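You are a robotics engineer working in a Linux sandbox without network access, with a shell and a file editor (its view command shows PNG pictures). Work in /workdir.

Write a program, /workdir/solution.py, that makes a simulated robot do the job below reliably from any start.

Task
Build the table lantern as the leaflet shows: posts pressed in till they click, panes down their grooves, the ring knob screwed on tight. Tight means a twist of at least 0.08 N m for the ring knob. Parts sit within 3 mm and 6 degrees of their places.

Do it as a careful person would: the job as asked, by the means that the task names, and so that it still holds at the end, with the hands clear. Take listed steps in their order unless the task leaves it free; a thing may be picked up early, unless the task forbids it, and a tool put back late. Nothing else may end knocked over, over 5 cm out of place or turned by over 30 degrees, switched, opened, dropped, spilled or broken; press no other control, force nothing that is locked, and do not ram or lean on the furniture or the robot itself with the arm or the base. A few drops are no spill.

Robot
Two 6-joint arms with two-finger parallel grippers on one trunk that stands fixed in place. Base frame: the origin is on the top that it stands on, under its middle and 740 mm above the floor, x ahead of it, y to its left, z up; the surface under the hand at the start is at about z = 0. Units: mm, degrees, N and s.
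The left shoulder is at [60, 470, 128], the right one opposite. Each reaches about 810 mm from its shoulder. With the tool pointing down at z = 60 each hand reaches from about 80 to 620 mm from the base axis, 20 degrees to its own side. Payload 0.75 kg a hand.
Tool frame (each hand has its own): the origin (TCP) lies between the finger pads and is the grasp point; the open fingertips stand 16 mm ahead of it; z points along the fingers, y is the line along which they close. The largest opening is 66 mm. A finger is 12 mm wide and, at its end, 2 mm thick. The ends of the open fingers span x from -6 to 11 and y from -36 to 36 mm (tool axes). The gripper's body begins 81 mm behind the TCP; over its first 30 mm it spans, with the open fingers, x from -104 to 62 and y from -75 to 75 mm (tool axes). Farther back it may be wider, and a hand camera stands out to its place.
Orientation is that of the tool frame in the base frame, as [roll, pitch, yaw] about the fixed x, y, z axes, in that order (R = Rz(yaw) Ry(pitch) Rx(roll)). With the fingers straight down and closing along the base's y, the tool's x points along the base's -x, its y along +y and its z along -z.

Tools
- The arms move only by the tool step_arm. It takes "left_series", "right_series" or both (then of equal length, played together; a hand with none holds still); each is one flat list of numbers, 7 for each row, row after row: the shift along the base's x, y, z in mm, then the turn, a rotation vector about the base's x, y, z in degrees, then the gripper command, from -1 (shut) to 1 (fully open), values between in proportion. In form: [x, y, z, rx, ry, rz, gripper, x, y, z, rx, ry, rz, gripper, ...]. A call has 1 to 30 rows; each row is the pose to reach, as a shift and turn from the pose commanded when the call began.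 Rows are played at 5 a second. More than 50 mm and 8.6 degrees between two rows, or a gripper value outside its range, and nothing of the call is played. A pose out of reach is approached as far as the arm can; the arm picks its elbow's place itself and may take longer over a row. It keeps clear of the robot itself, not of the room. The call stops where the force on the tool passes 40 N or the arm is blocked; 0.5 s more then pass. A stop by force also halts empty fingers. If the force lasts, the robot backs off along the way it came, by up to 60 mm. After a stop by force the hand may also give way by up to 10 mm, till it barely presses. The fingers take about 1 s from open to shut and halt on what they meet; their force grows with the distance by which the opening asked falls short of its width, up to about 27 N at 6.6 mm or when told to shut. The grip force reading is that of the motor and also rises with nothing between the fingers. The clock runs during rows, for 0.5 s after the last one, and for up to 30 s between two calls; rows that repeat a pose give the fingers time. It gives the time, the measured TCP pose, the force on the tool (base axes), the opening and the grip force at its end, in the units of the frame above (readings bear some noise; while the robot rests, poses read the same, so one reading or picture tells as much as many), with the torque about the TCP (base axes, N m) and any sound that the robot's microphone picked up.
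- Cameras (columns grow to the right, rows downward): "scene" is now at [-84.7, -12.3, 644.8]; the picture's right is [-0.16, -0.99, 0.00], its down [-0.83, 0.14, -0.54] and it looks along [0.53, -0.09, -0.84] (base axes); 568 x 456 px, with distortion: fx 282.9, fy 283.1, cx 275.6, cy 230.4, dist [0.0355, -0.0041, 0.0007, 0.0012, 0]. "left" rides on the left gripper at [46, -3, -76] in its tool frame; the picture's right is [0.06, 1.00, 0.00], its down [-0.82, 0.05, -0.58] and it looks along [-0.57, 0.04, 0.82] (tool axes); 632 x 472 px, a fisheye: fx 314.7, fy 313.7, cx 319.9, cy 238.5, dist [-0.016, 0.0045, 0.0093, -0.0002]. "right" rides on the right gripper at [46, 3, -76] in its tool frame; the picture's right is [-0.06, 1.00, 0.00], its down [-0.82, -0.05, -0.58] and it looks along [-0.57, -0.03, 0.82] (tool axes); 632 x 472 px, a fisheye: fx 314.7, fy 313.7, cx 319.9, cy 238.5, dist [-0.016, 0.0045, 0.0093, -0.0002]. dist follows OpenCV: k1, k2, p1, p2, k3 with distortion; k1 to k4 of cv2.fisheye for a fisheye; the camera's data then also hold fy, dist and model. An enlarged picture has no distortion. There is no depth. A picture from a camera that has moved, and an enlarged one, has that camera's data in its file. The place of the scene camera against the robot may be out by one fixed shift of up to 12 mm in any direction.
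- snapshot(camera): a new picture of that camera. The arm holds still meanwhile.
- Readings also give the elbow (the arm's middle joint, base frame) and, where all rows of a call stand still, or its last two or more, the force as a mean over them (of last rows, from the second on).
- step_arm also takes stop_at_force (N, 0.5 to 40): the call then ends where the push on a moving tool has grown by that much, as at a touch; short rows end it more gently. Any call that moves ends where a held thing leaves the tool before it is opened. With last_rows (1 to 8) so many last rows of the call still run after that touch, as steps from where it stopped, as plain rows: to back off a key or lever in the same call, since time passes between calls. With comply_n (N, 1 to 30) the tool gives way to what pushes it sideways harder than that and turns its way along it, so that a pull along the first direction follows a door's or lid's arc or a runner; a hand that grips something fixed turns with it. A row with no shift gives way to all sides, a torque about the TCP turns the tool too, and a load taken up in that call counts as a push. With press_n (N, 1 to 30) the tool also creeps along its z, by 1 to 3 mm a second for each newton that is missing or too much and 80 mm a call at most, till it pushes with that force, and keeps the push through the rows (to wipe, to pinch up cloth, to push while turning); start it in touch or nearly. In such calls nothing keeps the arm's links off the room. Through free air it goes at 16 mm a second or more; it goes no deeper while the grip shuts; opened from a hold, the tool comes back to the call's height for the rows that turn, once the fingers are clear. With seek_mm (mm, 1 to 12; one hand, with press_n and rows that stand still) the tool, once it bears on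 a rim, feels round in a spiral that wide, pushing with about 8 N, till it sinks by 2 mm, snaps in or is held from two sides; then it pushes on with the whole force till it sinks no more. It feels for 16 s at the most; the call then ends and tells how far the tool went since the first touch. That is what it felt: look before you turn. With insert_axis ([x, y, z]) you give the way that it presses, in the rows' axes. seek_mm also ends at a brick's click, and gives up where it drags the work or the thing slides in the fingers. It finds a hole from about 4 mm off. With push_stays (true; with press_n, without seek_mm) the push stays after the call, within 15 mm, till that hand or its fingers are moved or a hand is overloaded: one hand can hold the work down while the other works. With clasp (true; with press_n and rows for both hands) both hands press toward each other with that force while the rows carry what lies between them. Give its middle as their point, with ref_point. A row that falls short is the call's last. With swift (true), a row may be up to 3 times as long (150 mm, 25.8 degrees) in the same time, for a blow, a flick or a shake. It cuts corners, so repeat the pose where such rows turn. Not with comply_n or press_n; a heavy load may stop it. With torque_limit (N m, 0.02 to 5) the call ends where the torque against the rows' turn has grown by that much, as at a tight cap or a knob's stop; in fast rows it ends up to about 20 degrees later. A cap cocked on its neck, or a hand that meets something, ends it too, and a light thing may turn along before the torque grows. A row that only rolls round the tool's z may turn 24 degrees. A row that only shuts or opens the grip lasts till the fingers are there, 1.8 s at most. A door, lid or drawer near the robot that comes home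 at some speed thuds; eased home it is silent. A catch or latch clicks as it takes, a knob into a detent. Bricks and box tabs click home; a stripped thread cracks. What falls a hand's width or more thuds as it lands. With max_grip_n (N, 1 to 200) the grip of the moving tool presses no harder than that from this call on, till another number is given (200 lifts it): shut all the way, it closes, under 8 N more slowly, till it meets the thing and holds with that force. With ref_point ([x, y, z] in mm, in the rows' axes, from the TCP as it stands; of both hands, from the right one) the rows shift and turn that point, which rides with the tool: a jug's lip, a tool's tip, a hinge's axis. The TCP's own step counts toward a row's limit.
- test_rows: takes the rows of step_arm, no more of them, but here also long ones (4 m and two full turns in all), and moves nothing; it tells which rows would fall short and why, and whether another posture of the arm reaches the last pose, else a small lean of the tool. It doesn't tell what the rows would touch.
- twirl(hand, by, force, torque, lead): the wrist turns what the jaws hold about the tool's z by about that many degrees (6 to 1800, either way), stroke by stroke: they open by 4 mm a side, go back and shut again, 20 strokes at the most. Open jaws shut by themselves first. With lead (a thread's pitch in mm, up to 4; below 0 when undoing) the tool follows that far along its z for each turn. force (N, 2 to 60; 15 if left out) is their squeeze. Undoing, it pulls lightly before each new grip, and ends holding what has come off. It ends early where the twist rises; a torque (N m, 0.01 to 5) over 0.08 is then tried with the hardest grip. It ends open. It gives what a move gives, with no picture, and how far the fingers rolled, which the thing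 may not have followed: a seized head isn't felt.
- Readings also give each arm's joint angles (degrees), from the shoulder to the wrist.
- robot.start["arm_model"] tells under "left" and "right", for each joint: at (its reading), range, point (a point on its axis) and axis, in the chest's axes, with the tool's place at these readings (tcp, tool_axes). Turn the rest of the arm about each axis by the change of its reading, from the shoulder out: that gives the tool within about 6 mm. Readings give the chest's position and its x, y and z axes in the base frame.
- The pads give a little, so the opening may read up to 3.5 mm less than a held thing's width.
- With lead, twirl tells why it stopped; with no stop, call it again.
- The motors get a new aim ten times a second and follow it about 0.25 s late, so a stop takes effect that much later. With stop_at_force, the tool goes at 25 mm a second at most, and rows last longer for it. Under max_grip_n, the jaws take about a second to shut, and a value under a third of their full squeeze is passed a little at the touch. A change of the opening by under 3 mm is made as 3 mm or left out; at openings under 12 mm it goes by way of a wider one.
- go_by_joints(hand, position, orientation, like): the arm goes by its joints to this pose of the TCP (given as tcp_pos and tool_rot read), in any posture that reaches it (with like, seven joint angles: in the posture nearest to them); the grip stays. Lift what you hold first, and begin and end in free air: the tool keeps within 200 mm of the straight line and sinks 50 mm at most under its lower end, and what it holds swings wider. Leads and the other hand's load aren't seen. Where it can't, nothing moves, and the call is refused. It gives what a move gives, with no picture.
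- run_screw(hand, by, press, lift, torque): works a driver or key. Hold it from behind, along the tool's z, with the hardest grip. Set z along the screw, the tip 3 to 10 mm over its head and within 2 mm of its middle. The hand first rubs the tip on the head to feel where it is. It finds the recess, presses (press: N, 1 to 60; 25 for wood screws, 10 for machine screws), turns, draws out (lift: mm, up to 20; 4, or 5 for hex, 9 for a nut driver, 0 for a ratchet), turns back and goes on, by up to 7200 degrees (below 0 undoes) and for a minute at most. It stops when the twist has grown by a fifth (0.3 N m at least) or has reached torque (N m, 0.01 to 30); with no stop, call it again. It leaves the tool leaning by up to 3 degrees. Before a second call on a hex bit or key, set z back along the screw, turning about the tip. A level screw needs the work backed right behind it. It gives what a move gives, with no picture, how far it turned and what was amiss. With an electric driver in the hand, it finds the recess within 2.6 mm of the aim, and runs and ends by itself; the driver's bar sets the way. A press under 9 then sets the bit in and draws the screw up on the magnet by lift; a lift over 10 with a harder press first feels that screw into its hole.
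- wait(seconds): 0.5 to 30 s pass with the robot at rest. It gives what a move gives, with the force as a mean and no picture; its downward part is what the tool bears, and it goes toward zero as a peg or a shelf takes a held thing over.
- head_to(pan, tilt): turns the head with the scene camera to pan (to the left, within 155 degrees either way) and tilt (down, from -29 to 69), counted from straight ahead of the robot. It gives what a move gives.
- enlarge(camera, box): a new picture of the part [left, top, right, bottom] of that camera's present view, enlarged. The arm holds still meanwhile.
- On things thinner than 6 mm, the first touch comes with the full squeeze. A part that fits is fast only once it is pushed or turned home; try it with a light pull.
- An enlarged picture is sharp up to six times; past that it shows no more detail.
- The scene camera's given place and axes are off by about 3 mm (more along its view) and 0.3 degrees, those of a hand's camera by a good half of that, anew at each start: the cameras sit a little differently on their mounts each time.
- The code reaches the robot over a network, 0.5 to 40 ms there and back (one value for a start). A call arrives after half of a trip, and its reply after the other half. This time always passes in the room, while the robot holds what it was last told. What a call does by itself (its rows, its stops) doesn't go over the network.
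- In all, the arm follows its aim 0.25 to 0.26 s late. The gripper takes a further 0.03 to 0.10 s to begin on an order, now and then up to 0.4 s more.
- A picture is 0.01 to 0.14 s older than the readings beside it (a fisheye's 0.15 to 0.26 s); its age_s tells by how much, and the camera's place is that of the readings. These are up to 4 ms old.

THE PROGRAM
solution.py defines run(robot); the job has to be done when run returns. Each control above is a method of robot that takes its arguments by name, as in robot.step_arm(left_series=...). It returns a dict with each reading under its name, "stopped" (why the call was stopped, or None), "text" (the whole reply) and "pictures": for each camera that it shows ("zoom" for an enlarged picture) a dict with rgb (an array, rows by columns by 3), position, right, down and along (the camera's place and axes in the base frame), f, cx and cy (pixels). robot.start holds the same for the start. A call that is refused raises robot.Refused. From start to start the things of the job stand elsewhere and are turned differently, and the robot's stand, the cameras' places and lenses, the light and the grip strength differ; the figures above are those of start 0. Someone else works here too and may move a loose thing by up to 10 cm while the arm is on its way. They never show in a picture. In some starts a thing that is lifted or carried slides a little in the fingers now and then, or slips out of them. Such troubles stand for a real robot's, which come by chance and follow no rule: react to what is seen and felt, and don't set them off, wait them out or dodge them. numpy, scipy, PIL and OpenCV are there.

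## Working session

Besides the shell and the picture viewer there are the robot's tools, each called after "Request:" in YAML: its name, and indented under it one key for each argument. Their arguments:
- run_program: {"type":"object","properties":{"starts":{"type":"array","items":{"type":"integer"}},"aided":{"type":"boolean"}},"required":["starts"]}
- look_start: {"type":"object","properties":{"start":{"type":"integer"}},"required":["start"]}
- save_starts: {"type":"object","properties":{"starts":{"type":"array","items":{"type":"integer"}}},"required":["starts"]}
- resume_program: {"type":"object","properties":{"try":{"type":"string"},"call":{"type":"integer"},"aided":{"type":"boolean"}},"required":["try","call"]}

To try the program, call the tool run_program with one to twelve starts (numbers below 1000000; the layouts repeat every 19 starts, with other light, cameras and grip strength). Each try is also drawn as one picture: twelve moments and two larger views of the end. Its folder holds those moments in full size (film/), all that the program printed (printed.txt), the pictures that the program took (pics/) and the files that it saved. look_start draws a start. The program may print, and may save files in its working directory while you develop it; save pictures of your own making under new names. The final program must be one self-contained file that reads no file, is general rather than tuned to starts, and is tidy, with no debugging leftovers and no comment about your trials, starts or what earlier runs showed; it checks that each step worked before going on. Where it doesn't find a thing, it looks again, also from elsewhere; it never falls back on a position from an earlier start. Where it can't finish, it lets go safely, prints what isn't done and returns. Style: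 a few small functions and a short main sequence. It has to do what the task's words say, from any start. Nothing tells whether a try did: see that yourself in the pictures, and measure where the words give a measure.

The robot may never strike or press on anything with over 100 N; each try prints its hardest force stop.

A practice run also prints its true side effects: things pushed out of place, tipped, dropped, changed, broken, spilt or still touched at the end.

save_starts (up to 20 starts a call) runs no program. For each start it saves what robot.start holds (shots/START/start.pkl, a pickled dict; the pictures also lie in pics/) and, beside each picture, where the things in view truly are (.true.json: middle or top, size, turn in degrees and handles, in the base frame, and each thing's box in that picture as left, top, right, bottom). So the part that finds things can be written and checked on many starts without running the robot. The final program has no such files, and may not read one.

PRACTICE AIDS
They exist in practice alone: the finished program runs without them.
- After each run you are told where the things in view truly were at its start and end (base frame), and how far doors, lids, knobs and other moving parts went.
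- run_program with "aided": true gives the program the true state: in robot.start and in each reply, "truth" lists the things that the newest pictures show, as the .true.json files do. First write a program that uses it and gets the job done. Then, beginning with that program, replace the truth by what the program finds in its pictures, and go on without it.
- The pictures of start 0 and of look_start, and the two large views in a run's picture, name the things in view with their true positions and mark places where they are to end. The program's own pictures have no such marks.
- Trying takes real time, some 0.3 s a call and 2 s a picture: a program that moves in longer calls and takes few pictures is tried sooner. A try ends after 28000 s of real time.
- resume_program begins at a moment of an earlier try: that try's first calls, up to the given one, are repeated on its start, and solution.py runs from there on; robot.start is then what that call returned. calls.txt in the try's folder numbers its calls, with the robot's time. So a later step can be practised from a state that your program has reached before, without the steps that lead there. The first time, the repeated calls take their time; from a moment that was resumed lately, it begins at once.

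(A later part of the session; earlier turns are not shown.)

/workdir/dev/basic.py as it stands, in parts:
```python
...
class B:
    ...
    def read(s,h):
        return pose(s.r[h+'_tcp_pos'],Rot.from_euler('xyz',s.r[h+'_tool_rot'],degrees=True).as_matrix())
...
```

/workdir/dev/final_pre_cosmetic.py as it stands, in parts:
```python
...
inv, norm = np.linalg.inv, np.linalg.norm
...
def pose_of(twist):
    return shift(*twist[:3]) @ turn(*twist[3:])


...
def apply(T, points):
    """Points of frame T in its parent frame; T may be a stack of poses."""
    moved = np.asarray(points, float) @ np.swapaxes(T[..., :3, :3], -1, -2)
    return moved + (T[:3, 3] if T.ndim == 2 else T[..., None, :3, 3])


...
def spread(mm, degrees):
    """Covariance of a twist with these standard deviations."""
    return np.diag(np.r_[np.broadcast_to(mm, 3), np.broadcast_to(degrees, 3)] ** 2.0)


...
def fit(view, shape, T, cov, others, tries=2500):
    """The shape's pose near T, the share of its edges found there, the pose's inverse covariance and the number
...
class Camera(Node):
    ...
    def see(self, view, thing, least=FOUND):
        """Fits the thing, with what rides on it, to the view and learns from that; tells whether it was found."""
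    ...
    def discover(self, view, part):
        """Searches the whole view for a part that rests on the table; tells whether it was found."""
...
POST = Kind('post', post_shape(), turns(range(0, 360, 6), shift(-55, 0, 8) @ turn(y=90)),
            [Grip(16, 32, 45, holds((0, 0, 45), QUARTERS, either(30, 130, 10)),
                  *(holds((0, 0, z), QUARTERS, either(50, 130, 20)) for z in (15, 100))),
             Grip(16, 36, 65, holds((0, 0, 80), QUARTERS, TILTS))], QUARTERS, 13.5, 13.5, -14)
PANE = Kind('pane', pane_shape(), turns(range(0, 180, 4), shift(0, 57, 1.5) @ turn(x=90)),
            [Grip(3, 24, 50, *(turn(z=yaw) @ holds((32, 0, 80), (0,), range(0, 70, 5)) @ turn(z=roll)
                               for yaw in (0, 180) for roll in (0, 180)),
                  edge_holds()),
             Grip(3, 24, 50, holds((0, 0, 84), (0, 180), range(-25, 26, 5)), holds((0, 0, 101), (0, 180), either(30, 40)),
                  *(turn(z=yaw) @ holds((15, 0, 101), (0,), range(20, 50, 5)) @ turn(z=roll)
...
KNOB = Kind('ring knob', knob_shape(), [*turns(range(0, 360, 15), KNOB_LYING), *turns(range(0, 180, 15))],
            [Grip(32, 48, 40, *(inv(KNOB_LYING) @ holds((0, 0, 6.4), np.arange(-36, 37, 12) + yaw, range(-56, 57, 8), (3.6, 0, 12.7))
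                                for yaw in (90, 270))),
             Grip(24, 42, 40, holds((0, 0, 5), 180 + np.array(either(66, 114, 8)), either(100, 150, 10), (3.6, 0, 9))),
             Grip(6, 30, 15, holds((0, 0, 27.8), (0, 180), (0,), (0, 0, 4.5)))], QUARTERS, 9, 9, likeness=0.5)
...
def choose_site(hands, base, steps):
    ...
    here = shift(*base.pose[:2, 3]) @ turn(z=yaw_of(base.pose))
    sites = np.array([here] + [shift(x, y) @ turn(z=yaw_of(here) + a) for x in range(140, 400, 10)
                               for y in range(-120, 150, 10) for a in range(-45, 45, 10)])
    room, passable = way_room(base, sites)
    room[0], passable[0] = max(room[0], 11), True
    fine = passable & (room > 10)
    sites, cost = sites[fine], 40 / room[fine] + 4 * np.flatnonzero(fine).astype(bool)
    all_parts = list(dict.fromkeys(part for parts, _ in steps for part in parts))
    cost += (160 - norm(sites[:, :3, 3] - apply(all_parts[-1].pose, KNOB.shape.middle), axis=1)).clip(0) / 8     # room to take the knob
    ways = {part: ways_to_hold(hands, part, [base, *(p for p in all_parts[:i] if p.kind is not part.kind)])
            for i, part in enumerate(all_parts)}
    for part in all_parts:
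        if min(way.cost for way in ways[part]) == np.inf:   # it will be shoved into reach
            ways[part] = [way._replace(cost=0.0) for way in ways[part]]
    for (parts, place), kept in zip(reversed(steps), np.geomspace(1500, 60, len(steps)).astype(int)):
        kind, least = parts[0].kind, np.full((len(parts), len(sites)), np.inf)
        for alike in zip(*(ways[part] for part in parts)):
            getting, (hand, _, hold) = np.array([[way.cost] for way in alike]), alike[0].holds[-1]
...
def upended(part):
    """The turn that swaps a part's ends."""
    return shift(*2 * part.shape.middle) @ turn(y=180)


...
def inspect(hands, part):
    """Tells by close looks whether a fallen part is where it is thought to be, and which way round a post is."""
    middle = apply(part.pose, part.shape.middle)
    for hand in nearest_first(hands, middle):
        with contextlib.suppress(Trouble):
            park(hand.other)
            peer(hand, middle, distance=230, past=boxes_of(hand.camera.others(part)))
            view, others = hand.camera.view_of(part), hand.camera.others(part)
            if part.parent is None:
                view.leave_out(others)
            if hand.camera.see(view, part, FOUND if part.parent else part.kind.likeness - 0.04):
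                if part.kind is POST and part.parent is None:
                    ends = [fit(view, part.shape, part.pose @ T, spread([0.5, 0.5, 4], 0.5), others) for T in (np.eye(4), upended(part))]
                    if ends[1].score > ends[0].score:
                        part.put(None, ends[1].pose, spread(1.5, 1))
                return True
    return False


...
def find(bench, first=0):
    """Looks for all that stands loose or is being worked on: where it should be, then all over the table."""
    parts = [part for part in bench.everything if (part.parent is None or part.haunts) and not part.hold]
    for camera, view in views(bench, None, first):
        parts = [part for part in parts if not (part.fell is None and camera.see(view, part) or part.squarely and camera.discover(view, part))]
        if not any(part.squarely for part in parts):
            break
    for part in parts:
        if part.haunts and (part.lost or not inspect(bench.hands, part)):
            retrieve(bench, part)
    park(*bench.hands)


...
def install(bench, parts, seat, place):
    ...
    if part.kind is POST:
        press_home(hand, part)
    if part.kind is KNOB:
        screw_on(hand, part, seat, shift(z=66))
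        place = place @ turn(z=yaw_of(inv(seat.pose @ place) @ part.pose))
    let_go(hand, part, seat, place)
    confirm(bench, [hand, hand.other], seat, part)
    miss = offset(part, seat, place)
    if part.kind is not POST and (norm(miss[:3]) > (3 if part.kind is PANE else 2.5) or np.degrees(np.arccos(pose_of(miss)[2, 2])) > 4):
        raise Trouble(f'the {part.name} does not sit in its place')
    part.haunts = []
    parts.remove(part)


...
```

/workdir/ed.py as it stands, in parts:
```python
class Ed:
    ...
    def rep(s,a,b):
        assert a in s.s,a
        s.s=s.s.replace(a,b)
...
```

```bash
cd /workdir && cat > /tmp/e.py <<'EOF'
from ed import Ed
with Ed('src/h_parts.py') as e:
    e.rep("""    cost += (160 - norm(sites[:, :3, 3] - apply(all_parts[-1].pose, KNOB.shape.middle), axis=1)).clip(0) / 8     # room to take the knob
""","""    knob_at = apply(all_parts[-1].pose, KNOB.shape.middle)
    cost += (160 - norm(sites[:, :3, 3] - knob_at, axis=1)).clip(0) / 8     # room to take the knob
""")
with Ed('src/j_job.py') as e:
    e.rep("""                    ends = [fit(view, part.shape, part.pose @ T, spread([0.5, 0.5, 4], 0.5), others) for T in (np.eye(4), upended(part))]
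""","""                    ends = [fit(view, part.shape, part.pose @ T, spread([0.5, 0.5, 4], 0.5), others)
                            for T in (np.eye(4), upended(part))]
""")
    e.rep("""        parts = [part for part in parts if not (part.fell is None and camera.see(view, part) or part.squarely and camera.discover(view, part))]
""","""        parts = [part for part in parts
                 if not (part.fell is None and camera.see(view, part) or part.squarely and camera.discover(view, part))]
""")
    e.rep("""    if part.kind is not POST and (norm(miss[:3]) > (3 if part.kind is PANE else 2.5) or np.degrees(np.arccos(pose_of(miss)[2, 2])) > 4):
""","""    lean = np.degrees(np.arccos(pose_of(miss)[2, 2]))
    if part.kind is not POST and (norm(miss[:3]) > (3 if part.kind is PANE else 2.5) or lean > 4):
""")
s=open('src/b_shapes.py').read()
open('src/b_shapes.py','w').write(s.rstrip('\n')+'\n')
EOF
PYTHONPATH=. python3 /tmp/e.py && python3 build.py && python3 names.py; diff dev/final_pre_cosmetic.py solution.py; grep -n "lean" solution.py | head -40
```

```text
1890 lines
undefined {}
unused ['run']
157d156
< 
1288c1287,1288
<     cost += (160 - norm(sites[:, :3, 3] - apply(all_parts[-1].pose, KNOB.shape.middle), axis=1)).clip(0) / 8     # room to take the knob
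---
>     knob_at = apply(all_parts[-1].pose, KNOB.shape.middle)
>     cost += (160 - norm(sites[:, :3, 3] - knob_at, axis=1)).clip(0) / 8     # room to take the knob
1392c1392,1393
<                     ends = [fit(view, part.shape, part.pose @ T, spread([0.5, 0.5, 4], 0.5), others) for T in (np.eye(4), upended(part))]
---
>                     ends = [fit(view, part.shape, part.pose @ T, spread([0.5, 0.5, 4], 0.5), others)
>                             for T in (np.eye(4), upended(part))]
1418c1419,1420
<         parts = [part for part in parts if not (part.fell is None and camera.see(view, part) or part.squarely and camera.discover(view, part))]
---
>         parts = [part for part in parts
>                  if not (part.fell is None and camera.see(view, part) or part.squarely and camera.discover(view, part))]
1801c1803,1804
<     if part.kind is not POST and (norm(miss[:3]) > (3 if part.kind is PANE else 2.5) or np.degrees(np.arccos(pose_of(miss)[2, 2])) > 4):
---
>     lean = np.degrees(np.arccos(pose_of(miss)[2, 2]))
>     if part.kind is not POST and (norm(miss[:3]) > (3 if part.kind is PANE else 2.5) or lean > 4):
430:    """Fits of a shape that has fallen near a spot, where it may lean on others or lie on them."""
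500:        lean = np.arctan2(np.hypot(x, y), z) - np.arctan2(self.fore * np.sin(bend), self.upper + self.fore * cosine)
501:        waist, lean, bend = np.degrees([np.arctan2(y, x), lean, bend])
502:        W = spins(1, -lean - bend) @ spins(2, -waist) @ T
505:        return np.stack([waist, lean - self.crank, bend + self.crank, *wrist], -1)
915:    def lean(self, newtons, point):
1605:    presses = np.vstack([presses @ shift(*TIP) @ turn(x=lean) @ shift(*np.negative(TIP)) for lean in (0, -15, 15, -30, 30)])
1643:            lift = hand.lean(-6, PAD)
1722:            aim, lean = hand.aim, hand.lean(newtons, post.local[:3, 3])
1723:            hand.play([aim + share * lean for share in (0.3, 0.6, 0.8, 0.9, 1, 1, 1, 1, 0.6, 0.3, 0)])
1742:    hand.relax(hand.lean(2, PAD))
1747:    hand.relax(hand.lean(2, PAD))
1803:    lean = np.degrees(np.arccos(pose_of(miss)[2, 2]))
1804:    if part.kind is not POST and (norm(miss[:3]) > (3 if part.kind is PANE else 2.5) or lean > 4):
```

```bash
cd /workdir && sed -n 1790,1890p solution.py; cp solution.py dev/final_054.py; md5sum solution.py
```

```text
            hand_over(part, hold)
        if part.kind is KNOB:   # square to the roof, with the wrist wound back
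            place = place @ turn(z=(hand.reach(seat.pose @ place @ inv(part.local))[5] + 160) // 90 * 90)
        part.haunts.append((seat, place))
        put_in(bench, hand, part, seat, place)
    if part.kind is POST:
        press_home(hand, part)
    if part.kind is KNOB:
        screw_on(hand, part, seat, shift(z=66))
        place = place @ turn(z=yaw_of(inv(seat.pose @ place) @ part.pose))
    let_go(hand, part, seat, place)
    confirm(bench, [hand, hand.other], seat, part)
    miss = offset(part, seat, place)
    lean = np.degrees(np.arccos(pose_of(miss)[2, 2]))
    if part.kind is not POST and (norm(miss[:3]) > (3 if part.kind is PANE else 2.5) or lean > 4):
        raise Trouble(f'the {part.name} does not sit in its place')
    part.haunts = []
    parts.remove(part)


# ---------------------------------------------------------------- when something goes wrong

def free_hands(bench):
    """Takes both arms away from what they may touch; what is no longer in the fingers counts as lost."""
    for hand in bench.hands:
        with contextlib.suppress(Trouble):
            if hand.load:
                hand.grip(0)
        if hand.load and not grips(hand, hand.load.hold.grip):
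            hand.load.lose()
        elif hand.load and hand.load.started:
            hand.load.leave(bench.roof, inv(bench.roof.pose) @ hand.load.pose, spread(1, 3))
    for hand in sorted(bench.hands, key=lambda hand: bool(hand.load)):
        with contextlib.suppress(Trouble):
            if not hand.load and hand.opening == 0:
                hand.grip(min(66, hand.gap + 20))
            back_off(hand)
            park(hand)


def persist(bench, step, *arguments):
    """Does a step; after a trouble it finds out where everything is now, and tries again."""
    for attempt in range(7):
        try:
            if attempt:
                free_hands(bench)
                find(bench, max(0, attempt - 2) % 3)
            return step(bench, *arguments)
        except (Trouble, ArithmeticError, LookupError, ValueError) as trouble:
            print('Trouble:', trouble)
    raise Trouble('giving up')


def set_down(hand):
    """Puts a held part back in its board or, failing that, on a free spot of the table."""
    part = hand.load
    spots = [parent.pose @ local for parent, local in part.haunts[:1] if parent and parent.kind in (POST_BOARD, PANE_BOARD)]
    spots += [shift(x, y) @ rest for x in range(150, 500, 60) for y in range(-400, 401, 80) for rest in part.kind.rests[::2]]
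    for spot in spots:
        q = hand.angles(np.array([shift(z=z) @ spot @ inv(part.local) for z in (25, 0)]))
        if hand.spare(q).min() > 1 and clearance(hand, q[0]) > 5 and clearance(hand, q[1], part.hold.grip.balls, [part]) > 0:
            travel(hand, q[0])
            hand.settle(hand.pose_at(q[0]), part.local[:3, 3])
            hand.line(spot @ inv(part.local), 4, free=False)
            return let_go(hand, part, None, spot)
    raise Trouble(f'there is no place to set the {part.name} down')


# ---------------------------------------------------------------- the job

def places(bench):
    """The leaflet's steps: the like parts of which one is taken, and its place on the base; far corners first."""
    corners = sorted(square(50, 24), key=lambda p: -norm(apply(bench.base.pose, p) - bench.left.linkage.shoulder))
    return ([([bench.candle], shift(z=24))] + [(bench.posts, shift(*corner)) for corner in corners]
            + [(bench.panes, turn(z=yaw) @ shift(0, 50, 24)) for yaw in QUARTERS]
            + [([bench.frame], shift(z=139.3)), ([bench.roof], shift(z=143.3)), ([bench.knob], shift(z=209.3))])


def build(bench, steps):
    for parts, place in steps[:]:
        seat, place = (bench.roof, shift(z=66)) if parts[0] is bench.knob else (bench.base, place)
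        persist(bench, install, parts, seat, place)
        steps.pop(0)


def run(robot):
    bench = Bench(robot)
    steps = places(bench)
    try:
        persist(bench, survey)
        persist(bench, move_base)
        steps = places(bench)
        build(bench, steps)
    except Trouble:
        print('Not done:', ', '.join(parts[0].name for parts, _ in steps))
        free_hands(bench)
        for hand in bench.hands:
            with contextlib.suppress(Trouble):
                if hand.load:
                    set_down(hand)
    free_hands(bench)
ac53267a1417fcbc6a74050cc266eee7  solution.py
```

Request:
run_program:
  starts: [67,68,69,70,71,72,73,74,75,76,77,78]

```text
start 67: the program ran to its end; ended at 1195 s after 713 calls; force stops 0; side effects: none; picture: runs/054_start67/film.png
truly, at the start (base frame, mm): cast lantern base middle [215.0, -37.0, 17.0], turned 12.0 degrees; snowflake pane middle [308.0, 251.0, 64.0], turned -9.0 degrees; snowflake pane middle [299.0, 201.0, 64.0], turned -9.0 degrees; snowflake pane middle [291.0, 152.0, 64.0], turned -9.0 degrees; snowflake pane middle [283.0, 103.0, 64.0], turned -9.0 degrees; beeswax candle middle [222.0, -386.0, 35.0], turned -31.0 degrees; top frame middle [155.0, -259.0, 6.0], turned 15.0 degrees; lantern roof middle [338.0, -228.0, 38.0], turned -96.0 degrees; corner post middle [109.0, 236.0, 76.0], turned -77.0 degrees; corner post middle [120.0, 187.0, 76.0], turned -77.0 degrees; corner post middle [132.0, 138.0, 76.0], turned -77.0 degrees; corner post middle [144.0, 90.0, 76.0], turned -77.0 degrees; ring knob middle [348.0, -470.0, 8.0], turned -30.0 degrees; lantern leaflet middle [521.0, -30.0, 133.0], turned -90.0 degrees; pane board middle [295.0, 175.0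, 13.0], turned -99.0 degrees; post board middle [126.0, 163.0, 11.0], turned -77.0 degrees
truly, at the end (base frame, mm): cast lantern base middle [235.0, -24.0, 17.0], turned -11.0 degrees; snowflake pane middle [245.0, 24.0, 81.0], turned -11.0 degrees; snowflake pane middle [187.0, -16.0, 81.0], turned -100.0 degrees; snowflake pane middle [227.0, -74.0, 81.0], turned 169.0 degrees; snowflake pane middle [284.0, -34.0, 81.0], turned -101.0 degrees; beeswax candle middle [235.0, -24.0, 59.0], turned -41.0 degrees; top frame middle [235.0, -24.0, 145.0], turned -11.0 degrees; lantern roof middle [235.0, -24.0, 181.0], turned -102.0 degrees; corner post middle [275.0, -83.0, 79.0], turned -11.0 degrees; corner post middle [177.0, -64.0, 79.0], turned -11.0 degrees; corner post middle [294.0, 15.0, 79.0], turned -10.0 degrees; corner post middle [195.0, 34.0, 79.0], turned -101.0 degrees; ring knob middle [235.0, -24.0, 232.0], turned 167.0 degrees
Trouble: the right arm was stopped in row 4 (right hand): the held thing left the tool; the commanded pose is now the measured one

start 68: the program ran to its end; ended at 1030 s after 600 calls; force stops 0; side effects: none; picture: runs/054_start68/film.png
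truly, at the start (base frame, mm): cast lantern base middle [329.0, 97.0, 17.0], turned -155.0 degrees; snowflake pane middle [373.0, 423.0, 64.0], turned -7.0 degrees; snowflake pane middle [368.0, 374.0, 64.0], turned -7.0 degrees; snowflake pane middle [362.0, 324.0, 64.0], turned -7.0 degrees; snowflake pane middle [356.0, 274.0, 64.0], turned -7.0 degrees; beeswax candle middle [238.0, -221.0, 35.0], turned -131.0 degrees; top frame middle [207.0, -82.0, 6.0], turned -5.0 degrees; lantern roof middle [380.0, -185.0, 38.0], turned -67.0 degrees; corner post middle [59.0, 253.0, 76.0], turned -60.0 degrees; corner post middle [84.0, 209.0, 76.0], turned -60.0 degrees; corner post middle [110.0, 166.0, 76.0], turned -60.0 degrees; corner post middle [135.0, 123.0, 76.0], turned -60.0 degrees; ring knob middle [359.0, -372.0, 8.0], turned 157.0 degrees; pane board middle [364.0, 347.0, 13.0], turned -97.0 degrees; lantern leaflet middle [578.0, 75.0, 133.0], turned -88.0 degrees; post board middle [97.0, 188.0, 11.0], turned -60.0 degrees
truly, at the end (base frame, mm): cast lantern base middle [278.0, 84.0, 17.0], turned 172.0 degrees; snowflake pane middle [285.0, 134.0, 81.0], turned -8.0 degrees; snowflake pane middle [228.0, 92.0, 81.0], turned -98.0 degrees; snowflake pane middle [271.0, 35.0, 81.0], turned -8.0 degrees; snowflake pane middle [327.0, 77.0, 81.0], turned -98.0 degrees; beeswax candle middle [279.0, 83.0, 59.0], turned -108.0 degrees; top frame middle [278.0, 84.0, 145.0], turned -9.0 degrees; lantern roof middle [278.0, 84.0, 181.0], turned -10.0 degrees; corner post middle [236.0, 140.0, 79.0], turned -8.0 degrees; corner post middle [335.0, 126.0, 79.0], turned -8.0 degrees; corner post middle [221.0, 41.0, 79.0], turned -98.0 degrees; corner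 post middle [320.0, 27.0, 79.0], turned -8.0 degrees; ring knob middle [278.0, 84.0, 232.0], turned 80.0 degrees
Trouble: the base is not where it was expected

start 69: the program ran to its end; ended at 1166 s after 701 calls; force stops 0; side effects: none; picture: runs/054_start69/film.png
truly, at the start (base frame, mm): cast lantern base middle [369.0, -23.0, 17.0], turned -77.0 degrees; snowflake pane middle [380.0, 294.0, 64.0], turned 3.0 degrees; snowflake pane middle [383.0, 244.0, 64.0], turned 3.0 degrees; snowflake pane middle [385.0, 194.0, 64.0], turned 3.0 degrees; snowflake pane middle [388.0, 144.0, 64.0], turned 3.0 degrees; beeswax candle middle [461.0, -337.0, 35.0], turned 68.0 degrees; top frame middle [312.0, -208.0, 6.0], turned -94.0 degrees; lantern roof middle [450.0, -230.0, 38.0], turned -90.0 degrees; corner post middle [234.0, 295.0, 76.0], turned -92.0 degrees; corner post middle [233.0, 245.0, 76.0], turned -92.0 degrees; corner post middle [231.0, 195.0, 76.0], turned -92.0 degrees; corner post middle [229.0, 145.0, 76.0], turned -92.0 degrees; ring knob middle [182.0, -196.0, 8.0], turned -59.0 degrees; pane board middle [384.0, 217.0, 13.0], turned -87.0 degrees; post board middle [232.0, 220.0, 11.0], turned -92.0 degrees; lantern leaflet middle [624.0, -11.0, 133.0], turned -90.0 degrees
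truly, at the end (base frame, mm): cast lantern base middle [286.0, 38.0, 17.0], turned -87.0 degrees; snowflake pane middle [284.0, 88.0, 81.0], turned 3.0 degrees; snowflake pane middle [237.0, 35.0, 81.0], turned -87.0 degrees; snowflake pane middle [288.0, -12.0, 81.0], turned 3.0 degrees; snowflake pane middle [336.0, 41.0, 81.0], turned -87.0 degrees; beeswax candle middle [286.0, 39.0, 59.0], turned 108.0 degrees; top frame middle [286.0, 38.0, 145.0], turned -87.0 degrees; lantern roof middle [286.0, 38.0, 181.0], turned 2.0 degrees; corner post middle [333.0, 91.0, 79.0], turned -177.0 degrees; corner post middle [239.0, -14.0, 79.0], turned -87.0 degrees; corner post middle [339.0, -9.0, 79.0], turned -87.0 degrees; corner post middle [233.0, 86.0, 79.0], turned -87.0 degrees; ring knob middle [286.0, 38.0, 232.0], turned 93.0 degrees

start 70: the program ran to its end; ended at 1129 s after 729 calls; force stops 0; side effects: none; picture: runs/054_start70/film.png
truly, at the start (base frame, mm): cast lantern base middle [316.0, 10.0, 17.0], turned -103.0 degrees; snowflake pane middle [405.0, 330.0, 64.0], turned -6.0 degrees; snowflake pane middle [400.0, 280.0, 64.0], turned -6.0 degrees; snowflake pane middle [395.0, 231.0, 64.0], turned -6.0 degrees; snowflake pane middle [390.0, 181.0, 64.0], turned -6.0 degrees; beeswax candle middle [309.0, -414.0, 35.0], turned 48.0 degrees; top frame middle [104.0, -191.0, 6.0], turned -29.0 degrees; lantern roof middle [332.0, -150.0, 38.0], turned 179.0 degrees; corner post middle [155.0, 233.0, 76.0], turned -100.0 degrees; corner post middle [146.0, 184.0, 76.0], turned -100.0 degrees; corner post middle [138.0, 134.0, 76.0], turned -100.0 degrees; corner post middle [129.0, 85.0, 76.0], turned -100.0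 degrees; ring knob middle [446.0, -304.0, 8.0], turned 160.0 degrees; pane board middle [397.0, 254.0, 13.0], turned -96.0 degrees; post board middle [142.0, 159.0, 11.0], turned -100.0 degrees; lantern leaflet middle [631.0, -47.0, 133.0], turned -89.0 degrees
truly, at the end (base frame, mm): cast lantern base middle [275.0, 53.0, 17.0], turned -104.0 degrees; snowflake pane middle [287.0, 101.0, 81.0], turned -14.0 degrees; snowflake pane middle [227.0, 64.0, 81.0], turned -104.0 degrees; snowflake pane middle [264.0, 4.0, 81.0], turned -14.0 degrees; snowflake pane middle [324.0, 40.0, 81.0], turned -104.0 degrees; beeswax candle middle [275.0, 52.0, 59.0], turned 32.0 degrees; top frame middle [275.0, 53.0, 145.0], turned -104.0 degrees; lantern roof middle [275.0, 53.0, 181.0], turned 165.0 degrees; corner post middle [312.0, -8.0, 79.0], turned -104.0 degrees; corner post middle [214.0, 16.0, 79.0], turned -104.0 degrees; corner post middle [335.0, 89.0, 79.0], turned 166.0 degrees; corner post middle [238.0, 113.0, 79.0], turned -104.0 degrees; ring knob middle [275.0, 53.0, 232.0], turned 75.0 degrees

start 71: the program ran to its end; ended at 1161 s after 662 calls; force stops 0; side effects: none; picture: runs/054_start71/film.png
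truly, at the start (base frame, mm): cast lantern base middle [375.0, 17.0, 17.0], turned 2.0 degrees; snowflake pane middle [425.0, 336.0, 64.0], turned -3.0 degrees; snowflake pane middle [422.0, 286.0, 64.0], turned -3.0 degrees; snowflake pane middle [419.0, 236.0, 64.0], turned -3.0 degrees; snowflake pane middle [417.0, 186.0, 64.0], turned -3.0 degrees; beeswax candle middle [245.0, -219.0, 35.0], turned 177.0 degrees; top frame middle [376.0, -181.0, 6.0], turned -9.0 degrees; lantern roof middle [369.0, -397.0, 38.0], turned 21.0 degrees; corner post middle [201.0, 178.0, 76.0], turned -113.0 degrees; corner post middle [181.0, 132.0, 76.0], turned -113.0 degrees; corner post middle [162.0, 86.0, 76.0], turned -113.0 degrees; corner post middle [142.0, 40.0, 76.0], turned -113.0 degrees; ring knob middle [61.0, -145.0, 8.0], turned 47.0 degrees; pane board middle [421.0, 260.0, 13.0], turned -93.0 degrees; post board middle [172.0, 109.0, 11.0], turned -113.0 degrees; lantern leaflet middle [627.0, -77.0, 133.0], turned -90.0 degrees
truly, at the end (base frame, mm): cast lantern base middle [263.0, -32.0, 17.0], turned -20.0 degrees; snowflake pane middle [280.0, 15.0, 81.0], turned -20.0 degrees; snowflake pane middle [216.0, -15.0, 81.0], turned -110.0 degrees; snowflake pane middle [246.0, -79.0, 81.0], turned -20.0 degrees; snowflake pane middle [310.0, -49.0, 81.0], turned -110.0 degrees; beeswax candle middle [263.0, -32.0, 59.0], turned -170.0 degrees; top frame middle [263.0, -32.0, 145.0], turned 69.0 degrees; lantern roof middle [263.0, -32.0, 181.0], turned 68.0 degrees; corner post middle [292.0, -96.0, 79.0], turned -110.0 degrees; corner post middle [199.0, -62.0, 79.0], turned -110.0 degrees; corner post middle [327.0, -3.0, 79.0], turned -20.0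 degrees; corner post middle [233.0, 32.0, 79.0], turned -110.0 degrees; ring knob middle [263.0, -32.0, 232.0], turned 158.0 degrees

start 72: the program ran to its end; ended at 1085 s after 638 calls; force stops 0; side effects: none; picture: runs/054_start72/film.png
truly, at the start (base frame, mm): cast lantern base middle [361.0, 50.0, 17.0], turned -21.0 degrees; snowflake pane middle [432.0, 396.0, 64.0], turned 1.0 degrees; snowflake pane middle [433.0, 346.0, 64.0], turned 1.0 degrees; snowflake pane middle [434.0, 296.0, 64.0], turned 1.0 degrees; snowflake pane middle [435.0, 246.0, 64.0], turned 1.0 degrees; beeswax candle middle [433.0, -353.0, 35.0], turned 135.0 degrees; top frame middle [181.0, -172.0, 6.0], turned 96.0 degrees; lantern roof middle [365.0, -207.0, 38.0], turned -71.0 degrees; corner post middle [187.0, 351.0, 76.0], turned -102.0 degrees; corner post middle [176.0, 302.0, 76.0], turned -102.0 degrees; corner post middle [166.0, 253.0, 76.0], turned -102.0 degrees; corner post middle [155.0, 204.0, 76.0], turned -102.0 degrees; ring knob middle [314.0, -348.0, 8.0], turned 39.0 degrees; post board middle [171.0, 278.0, 11.0], turned -102.0 degrees; pane board middle [434.0, 320.0, 13.0], turned -89.0 degrees; lantern leaflet middle [621.0, 70.0, 133.0], turned -90.0 degrees
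truly, at the end (base frame, mm): cast lantern base middle [293.0, 47.0, 17.0], turned -21.0 degrees; snowflake pane middle [312.0, 94.0, 81.0], turned -21.0 degrees; snowflake pane middle [247.0, 65.0, 81.0], turned -111.0 degrees; snowflake pane middle [276.0, 0.0, 81.0], turned -21.0 degrees; snowflake pane middle [340.0, 30.0, 81.0], turned -111.0 degrees; beeswax candle middle [293.0, 48.0, 59.0], turned 172.0 degrees; top frame middle [293.0, 47.0, 145.0], turned -21.0 degrees; lantern roof middle [293.0, 47.0, 181.0], turned -22.0 degrees; corner post middle [229.0, 18.0, 79.0], turned -111.0 degrees; corner post middle [358.0, 76.0, 79.0], turned -20.0 degrees; corner post middle [322.0, -17.0, 79.0], turned -21.0 degrees; corner post middle [264.0, 112.0, 79.0], turned -111.0 degrees; ring knob middle [293.0, 47.0, 232.0], turned 67.0 degrees
Trouble: the base is not where it was expected

start 73: the program ran to its end; ended at 1216 s after 706 calls; force stops 1, the hardest at 42 N; side effects: none; picture: runs/054_start73/film.png
truly, at the start (base frame, mm): cast lantern base middle [208.0, 49.0, 17.0], turned -147.0 degrees; snowflake pane middle [334.0, 372.0, 64.0], turned 16.0 degrees; snowflake pane middle [348.0, 324.0, 64.0], turned 16.0 degrees; snowflake pane middle [362.0, 276.0, 64.0], turned 16.0 degrees; snowflake pane middle [376.0, 228.0, 64.0], turned 16.0 degrees; beeswax candle middle [249.0, -409.0, 35.0], turned -108.0 degrees; top frame middle [103.0, -197.0, 6.0], turned 48.0 degrees; lantern roof middle [313.0, -218.0, 38.0], turned 148.0 degrees; corner post middle [190.0, 362.0, 76.0], turned -100.0 degrees; corner post middle [182.0, 312.0, 76.0], turned -100.0 degrees; corner post middle [173.0, 263.0, 76.0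], turned -100.0 degrees; corner post middle [165.0, 214.0, 76.0], turned -100.0 degrees; ring knob middle [177.0, -382.0, 8.0], turned -132.0 degrees; lantern leaflet middle [556.0, 74.0, 133.0], turned -91.0 degrees; pane board middle [356.0, 299.0, 13.0], turned -74.0 degrees; post board middle [178.0, 288.0, 11.0], turned -100.0 degrees
truly, at the end (base frame, mm): cast lantern base middle [242.0, 59.0, 17.0], turned -175.0 degrees; snowflake pane middle [237.0, 109.0, 81.0], turned 5.0 degrees; snowflake pane middle [192.0, 55.0, 81.0], turned -85.0 degrees; snowflake pane middle [246.0, 10.0, 81.0], turned 5.0 degrees; snowflake pane middle [292.0, 64.0, 81.0], turned -85.0 degrees; beeswax candle middle [241.0, 59.0, 59.0], turned -162.0 degrees; top frame middle [242.0, 58.0, 145.0], turned 5.0 degrees; lantern roof middle [243.0, 58.0, 181.0], turned -175.0 degrees; corner post middle [187.0, 104.0, 79.0], turned -85.0 degrees; corner post middle [287.0, 113.0, 79.0], turned -85.0 degrees; corner post middle [296.0, 14.0, 79.0], turned -85.0 degrees; corner post middle [197.0, 4.0, 79.0], turned -85.0 degrees; ring knob middle [243.0, 58.0, 232.0], turned 5.0 degrees
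Trouble: the left arm was stopped in row 11 (left hand): the held thing left the tool; the commanded pose is now the measured one
Trouble: the right arm was stopped in row 5 (right hand): the force on the tool passed its limit at 42 N (the readings are from after the stop); the commanded pose is now the measured one

start 74: the program ran to its end; ended at 1128 s after 671 calls; force stops 0; side effects: none; picture: runs/054_start74/film.png
truly, at the start (base frame, mm): cast lantern base middle [181.0, 35.0, 17.0], turned -17.0 degrees; snowflake pane middle [386.0, 234.0, 64.0], turned 2.0 degrees; snowflake pane middle [388.0, 184.0, 64.0], turned 2.0 degrees; snowflake pane middle [390.0, 134.0, 64.0], turned 2.0 degrees; snowflake pane middle [392.0, 84.0, 64.0], turned 2.0 degrees; beeswax candle middle [209.0, -288.0, 35.0], turned -137.0 degrees; top frame middle [327.0, -154.0, 6.0], turned -144.0 degrees; lantern roof middle [356.0, -363.0, 38.0], turned 165.0 degrees; corner post middle [134.0, 316.0, 76.0], turned -92.0 degrees; corner post middle [132.0, 266.0, 76.0], turned -92.0 degrees; corner post middle [130.0, 216.0, 76.0], turned -92.0 degrees; corner post middle [129.0, 166.0, 76.0], turned -92.0 degrees; ring knob middle [132.0, -313.0, 8.0], turned 27.0 degrees; pane board middle [389.0, 157.0, 13.0], turned -88.0 degrees; lantern leaflet middle [574.0, 28.0, 133.0], turned -89.0 degrees; post board middle [131.0, 241.0, 11.0], turned -92.0 degrees
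truly, at the end (base frame, mm): cast lantern base middle [224.0, 52.0, 17.0], turned -4.0 degrees; snowflake pane middle [175.0, 56.0, 81.0], turned -94.0 degrees; snowflake pane middle [220.0, 2.0, 81.0], turned -4.0 degrees; snowflake pane middle [274.0, 49.0, 81.0], turned -94.0 degrees; snowflake pane middle [227.0, 103.0, 81.0], turned -4.0 degrees; beeswax candle middle [224.0, 53.0, 59.0], turned 132.0 degrees; top frame middle [224.0, 52.0, 145.0], turned 176.0 degrees; lantern roof middle [224.0, 52.0, 181.0], turned -95.0 degrees; corner post middle [171.0, 6.0, 79.0], turned -94.0 degrees; corner post middle [271.0, -1.0, 79.0], turned -94.0 degrees; corner post middle [278.0, 99.0, 79.0], turned -94.0 degrees; corner post middle [178.0, 106.0, 79.0], turned -94.0 degrees; ring knob middle [224.0, 52.0, 232.0], turned -97.0 degrees
Trouble: the right arm was stopped in row 17 (right hand): the held thing left the tool; the commanded pose is now the measured one

start 75: the program ran to its end; ended at 1130 s after 676 calls; force stops 0; side effects: none; picture: runs/054_start75/film.png
truly, at the start (base frame, mm): cast lantern base middle [287.0, -36.0, 17.0], turned -116.0 degrees; snowflake pane middle [389.0, 288.0, 64.0], turned 12.0 degrees; snowflake pane middle [399.0, 239.0, 64.0], turned 12.0 degrees; snowflake pane middle [409.0, 190.0, 64.0], turned 12.0 degrees; snowflake pane middle [420.0, 141.0, 64.0], turned 12.0 degrees; beeswax candle middle [244.0, -462.0, 20.0], turned -78.0 degrees; top frame middle [287.0, -247.0, 6.0], turned 179.0 degrees; lantern roof middle [453.0, -297.0, 38.0], turned 107.0 degrees; corner post middle [208.0, 316.0, 76.0], turned -84.0 degrees; corner post middle [213.0, 267.0, 76.0], turned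 -84.0 degrees; corner post middle [218.0, 217.0, 76.0], turned -84.0 degrees; corner post middle [223.0, 167.0, 76.0], turned -84.0 degrees; ring knob middle [239.0, -408.0, 8.0], turned 141.0 degrees; post board middle [216.0, 242.0, 11.0], turned -84.0 degrees; pane board middle [405.0, 213.0, 13.0], turned -78.0 degrees; lantern leaflet middle [624.0, 6.0, 133.0], turned -91.0 degrees
truly, at the end (base frame, mm): cast lantern base middle [266.0, 46.0, 17.0], turned -89.0 degrees; snowflake pane middle [217.0, 44.0, 81.0], turned -89.0 degrees; snowflake pane middle [267.0, -5.0, 81.0], turned 1.0 degrees; snowflake pane middle [316.0, 46.0, 81.0], turned -89.0 degrees; snowflake pane middle [265.0, 95.0, 81.0], turned 1.0 degrees; beeswax candle middle [266.0, 45.0, 59.0], turned 112.0 degrees; top frame middle [267.0, 45.0, 145.0], turned 91.0 degrees; lantern roof middle [267.0, 45.0, 181.0], turned -179.0 degrees; corner post middle [215.0, 94.0, 79.0], turned 2.0 degrees; corner post middle [218.0, -6.0, 79.0], turned 1.0 degrees; corner post middle [317.0, -3.0, 79.0], turned -89.0 degrees; corner post middle [315.0, 97.0, 79.0], turned -89.0 degrees; ring knob middle [267.0, 45.0, 232.0], turned -89.0 degrees
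Trouble: the right arm was stopped in row 6 (right hand): the held thing left the tool; the commanded pose is now the measured one

start 76: the program ran to its end; ended at 1200 s after 718 calls; force stops 0; side effects: none; picture: runs/054_start76/film.png
truly, at the start (base frame, mm): cast lantern base middle [307.0, -36.0, 17.0], turned -45.0 degrees; snowflake pane middle [424.0, 299.0, 64.0], turned -2.0 degrees; snowflake pane middle [423.0, 249.0, 64.0], turned -2.0 degrees; snowflake pane middle [422.0, 199.0, 64.0], turned -2.0 degrees; snowflake pane middle [420.0, 149.0, 64.0], turned -2.0 degrees; beeswax candle middle [157.0, -289.0, 35.0], turned -110.0 degrees; top frame middle [317.0, -221.0, 6.0], turned -82.0 degrees; lantern roof middle [259.0, -427.0, 38.0], turned 37.0 degrees; corner post middle [261.0, 308.0, 76.0], turned -111.0 degrees; corner post middle [243.0, 261.0, 76.0], turned -111.0 degrees; corner post middle [225.0, 214.0, 76.0], turned -111.0 degrees; corner post middle [207.0, 168.0, 76.0], turned -111.0 degrees; ring knob middle [462.0, -111.0, 8.0], turned 93.0 degrees; pane board middle [422.0, 222.0, 13.0], turned -92.0 degrees; post board middle [234.0, 238.0, 11.0], turned -111.0 degrees; lantern leaflet middle [617.0, 22.0, 133.0], turned -92.0 degrees
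truly, at the end (base frame, mm): cast lantern base middle [287.0, 56.0, 17.0], turned -35.0 degrees; snowflake pane middle [246.0, 85.0, 81.0], turned -125.0 degrees; snowflake pane middle [259.0, 14.0, 81.0], turned -35.0 degrees; snowflake pane middle [328.0, 27.0, 81.0], turned -125.0 degrees; snowflake pane middle [316.0, 96.0, 81.0], turned -35.0 degrees; beeswax candle middle [288.0, 56.0, 59.0], turned 94.0 degrees; top frame middle [287.0, 56.0, 145.0], turned -125.0 degrees; lantern roof middle [287.0, 56.0, 181.0], turned -126.0 degrees; corner post middle [217.0, 43.0, 79.0], turned -125.0 degrees; corner post middle [357.0, 68.0, 79.0], turned -35.0 degrees; corner post middle [300.0, -14.0, 79.0], turned -35.0 degrees; corner post middle [274.0, 125.0, 79.0], turned -125.0 degrees; ring knob middle [287.0, 56.0, 232.0], turned 54.0 degrees
Trouble: the right arm was stopped in row 9 (right hand): the held thing left the tool; the commanded pose is now the measured one

start 77: the program ran to its end; ended at 1146 s after 667 calls; force stops 0; side effects: none; picture: runs/054_start77/film.png
truly, at the start (base frame, mm): cast lantern base middle [218.0, 14.0, 17.0], turned -43.0 degrees; snowflake pane middle [320.0, 331.0, 64.0], turned -7.0 degrees; snowflake pane middle [314.0, 282.0, 64.0], turned -7.0 degrees; snowflake pane middle [307.0, 232.0, 64.0], turned -7.0 degrees; snowflake pane middle [301.0, 183.0, 64.0], turned -7.0 degrees; beeswax candle middle [422.0, -267.0, 35.0], turned 101.0 degrees; top frame middle [245.0, -374.0, 6.0], turned 4.0 degrees; lantern roof middle [253.0, -183.0, 38.0], turned -93.0 degrees; corner post middle [165.0, 371.0, 76.0], turned -113.0 degrees; corner post middle [146.0, 325.0, 76.0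], turned -113.0 degrees; corner post middle [127.0, 279.0, 76.0], turned -113.0 degrees; corner post middle [107.0, 233.0, 76.0], turned -113.0 degrees; ring knob middle [107.0, -148.0, 8.0], turned 148.0 degrees; pane board middle [310.0, 255.0, 13.0], turned -97.0 degrees; lantern leaflet middle [520.0, 34.0, 133.0], turned -86.0 degrees; post board middle [136.0, 302.0, 11.0], turned -113.0 degrees
truly, at the end (base frame, mm): cast lantern base middle [249.0, 50.0, 17.0], turned -19.0 degrees; snowflake pane middle [203.0, 66.0, 81.0], turned -109.0 degrees; snowflake pane middle [233.0, 3.0, 81.0], turned -19.0 degrees; snowflake pane middle [297.0, 32.0, 81.0], turned -109.0 degrees; snowflake pane middle [266.0, 96.0, 81.0], turned -20.0 degrees; beeswax candle middle [249.0, 49.0, 59.0], turned 166.0 degrees; top frame middle [249.0, 50.0, 145.0], turned -110.0 degrees; lantern roof middle [249.0, 50.0, 181.0], turned -111.0 degrees; corner post middle [219.0, 113.0, 79.0], turned -109.0 degrees; corner post middle [313.0, 80.0, 79.0], turned -19.0 degrees; corner post middle [280.0, -14.0, 79.0], turned -109.0 degrees; corner post middle [185.0, 19.0, 79.0], turned -109.0 degrees; ring knob middle [249.0, 50.0, 232.0], turned -111.0 degrees
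Trouble: the right arm was stopped in row 5 (right hand): the held thing left the tool; the commanded pose is now the measured one

start 78: the program ran to its end; ended at 992 s after 621 calls; force stops 0; side effects: none; picture: runs/054_start78/film.png
truly, at the start (base frame, mm): cast lantern base middle [285.0, 95.0, 17.0], turned -136.0 degrees; snowflake pane middle [322.0, 419.0, 64.0], turned -4.0 degrees; snowflake pane middle [318.0, 369.0, 64.0], turned -4.0 degrees; snowflake pane middle [315.0, 319.0, 64.0], turned -4.0 degrees; snowflake pane middle [311.0, 269.0, 64.0], turned -4.0 degrees; beeswax candle middle [78.0, -316.0, 35.0], turned -105.0 degrees; top frame middle [156.0, -90.0, 6.0], turned 102.0 degrees; lantern roof middle [324.0, -94.0, 38.0], turned 125.0 degrees; corner post middle [60.0, 256.0, 76.0], turned -111.0 degrees; corner post middle [42.0, 209.0, 76.0], turned -111.0 degrees; corner post middle [24.0, 163.0, 76.0], turned -111.0 degrees; corner post middle [6.0, 116.0, 76.0], turned -111.0 degrees; ring knob middle [290.0, -221.0, 8.0], turned -143.0 degrees; pane board middle [316.0, 342.0, 13.0], turned -94.0 degrees; lantern leaflet middle [525.0, 41.0, 133.0], turned -89.0 degrees; post board middle [33.0, 186.0, 11.0], turned -111.0 degrees
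truly, at the end (base frame, mm): cast lantern base middle [285.0, 95.0, 17.0], turned -136.0 degrees; snowflake pane middle [319.0, 59.0, 81.0], turned -136.0 degrees; snowflake pane middle [321.0, 130.0, 81.0], turned -46.0 degrees; snowflake pane middle [251.0, 131.0, 81.0], turned -136.0 degrees; snowflake pane middle [250.0, 61.0, 81.0], turned -46.0 degrees; beeswax candle middle [285.0, 95.0, 59.0], turned -179.0 degrees; top frame middle [285.0, 95.0, 145.0], turned 133.0 degrees; lantern roof middle [285.0, 95.0, 181.0], turned 132.0 degrees; corner post middle [284.0, 25.0, 79.0], turned -46.0 degrees; corner post middle [356.0, 94.0, 79.0], turned -46.0 degrees; corner post middle [215.0, 97.0, 79.0], turned -46.0 degrees; corner post middle [287.0, 166.0, 79.0], turned -46.0 degrees; ring knob middle [285.0, 95.0, 232.0], turned 42.0 degrees
Trouble: the candle is not where it was expected
```

```bash
cd /workdir && md5sum solution.py dev/final_054.py && for s in 67 68 69 70 71 72 73 74 75 76 77 78; do echo "== $s"; cat runs/054_start$s/printed.txt; done; ls runs/054_start73; head -c 1500 runs/054_start73/calls.txt
```

```text
ac53267a1417fcbc6a74050cc266eee7  solution.py
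ac53267a1417fcbc6a74050cc266eee7  dev/final_054.py
== 67
Trouble: the right arm was stopped in row 4 (right hand): the held thing left the tool; the commanded pose is now the measured one
== 68
Trouble: the base is not where it was expected
== 69
== 70
== 71
== 72
Trouble: the base is not where it was expected
== 73
Trouble: the left arm was stopped in row 11 (left hand): the held thing left the tool; the commanded pose is now the measured one
Trouble: the right arm was stopped in row 5 (right hand): the force on the tool passed its limit at 42 N (the readings are from after the stop); the commanded pose is now the measured one
== 74
Trouble: the right arm was stopped in row 17 (right hand): the held thing left the tool; the commanded pose is now the measured one
== 75
Trouble: the right arm was stopped in row 6 (right hand): the held thing left the tool; the commanded pose is now the measured one
== 76
Trouble: the right arm was stopped in row 9 (right hand): the held thing left the tool; the commanded pose is now the measured one
== 77
Trouble: the right arm was stopped in row 5 (right hand): the held thing left the tool; the commanded pose is now the measured one
== 78
Trouble: the candle is not where it was expected
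calls.txt
film
film.png
pics
printed.txt
solution.py
1 0.8 s go_by_joints
2 2.8 s step_arm
3 6.5 s step_arm
4 6.5 s enlarge
5 7.6 s go_by_joints
6 9.5 s step_arm
7 13.6 s step_arm
8 13.6 s enlarge
9 14.0 s enlarge
10 14.0 s enlarge
11 14.1 s enlarge
12 14.1 s enlarge
13 14.1 s enlarge
14 14.2 s enlarge
15 14.2 s enlarge
16 14.2 s enlarge
17 14.2 s enlarge
18 49.0 s step_arm
19 49.0 s enlarge
20 52.4 s step_arm
21 52.4 s enlarge
22 57.0 s step_arm
23 63.0 s step_arm
24 63.1 s enlarge
25 65.7 s step_arm
26 65.7 s enlarge
27 71.1 s step_arm
28 96.6 s step_arm
29 96.6 s enlarge
30 97.9 s step_arm
31 99.2 s step_arm
32 99.3 s enlarge
33 101.4 s step_arm
34 102.3 s step_arm
35 108.9 s step_arm
36 109.8 s step_arm
37 112.0 s step_arm
38 113.8 s step_arm
39 113.8 s enlarge
40 119.4 s step_arm
41 119.4 s enlarge
42 140.2 s step_arm
43 140.2 s enlarge
44 141.6 s step_arm
45 143.1 s step_arm
46 143.1 s enlarge
47 145.1 s step_arm
48 146.0 s step_arm
49 151.6 s step_arm
50 152.5 s step_arm
51 154.7 s step_arm
52 156.4 s step_arm
53 156.5 s enlarge
54 162.4 s step_arm
55 162.4 s enlarge
56 182.5 s step_arm
57 182.5 s enlarge
58 183.8 s step_arm
59 185.5 s step_arm
60 185.6 s enlarge
61 187.5 s step_arm
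62 189.8 s step_arm
63 195.6 s step_arm
64 200.3 s step_arm
65 200.4 s enlarge
66 200.9 s enlarge
67 203.1 s step_arm
68 204.0 s step_arm
69 204.9 s step_arm
70 205.9 s step_arm
71 205.9 s enlarge
72 206.7 s enlarge
73 208.3 s step_arm
74 209.3 s step_arm
75 210.2 s step_arm
76 211.2 s step_arm
77 212.1 s step_arm
78 214.2 s step_arm
79 215.4
```

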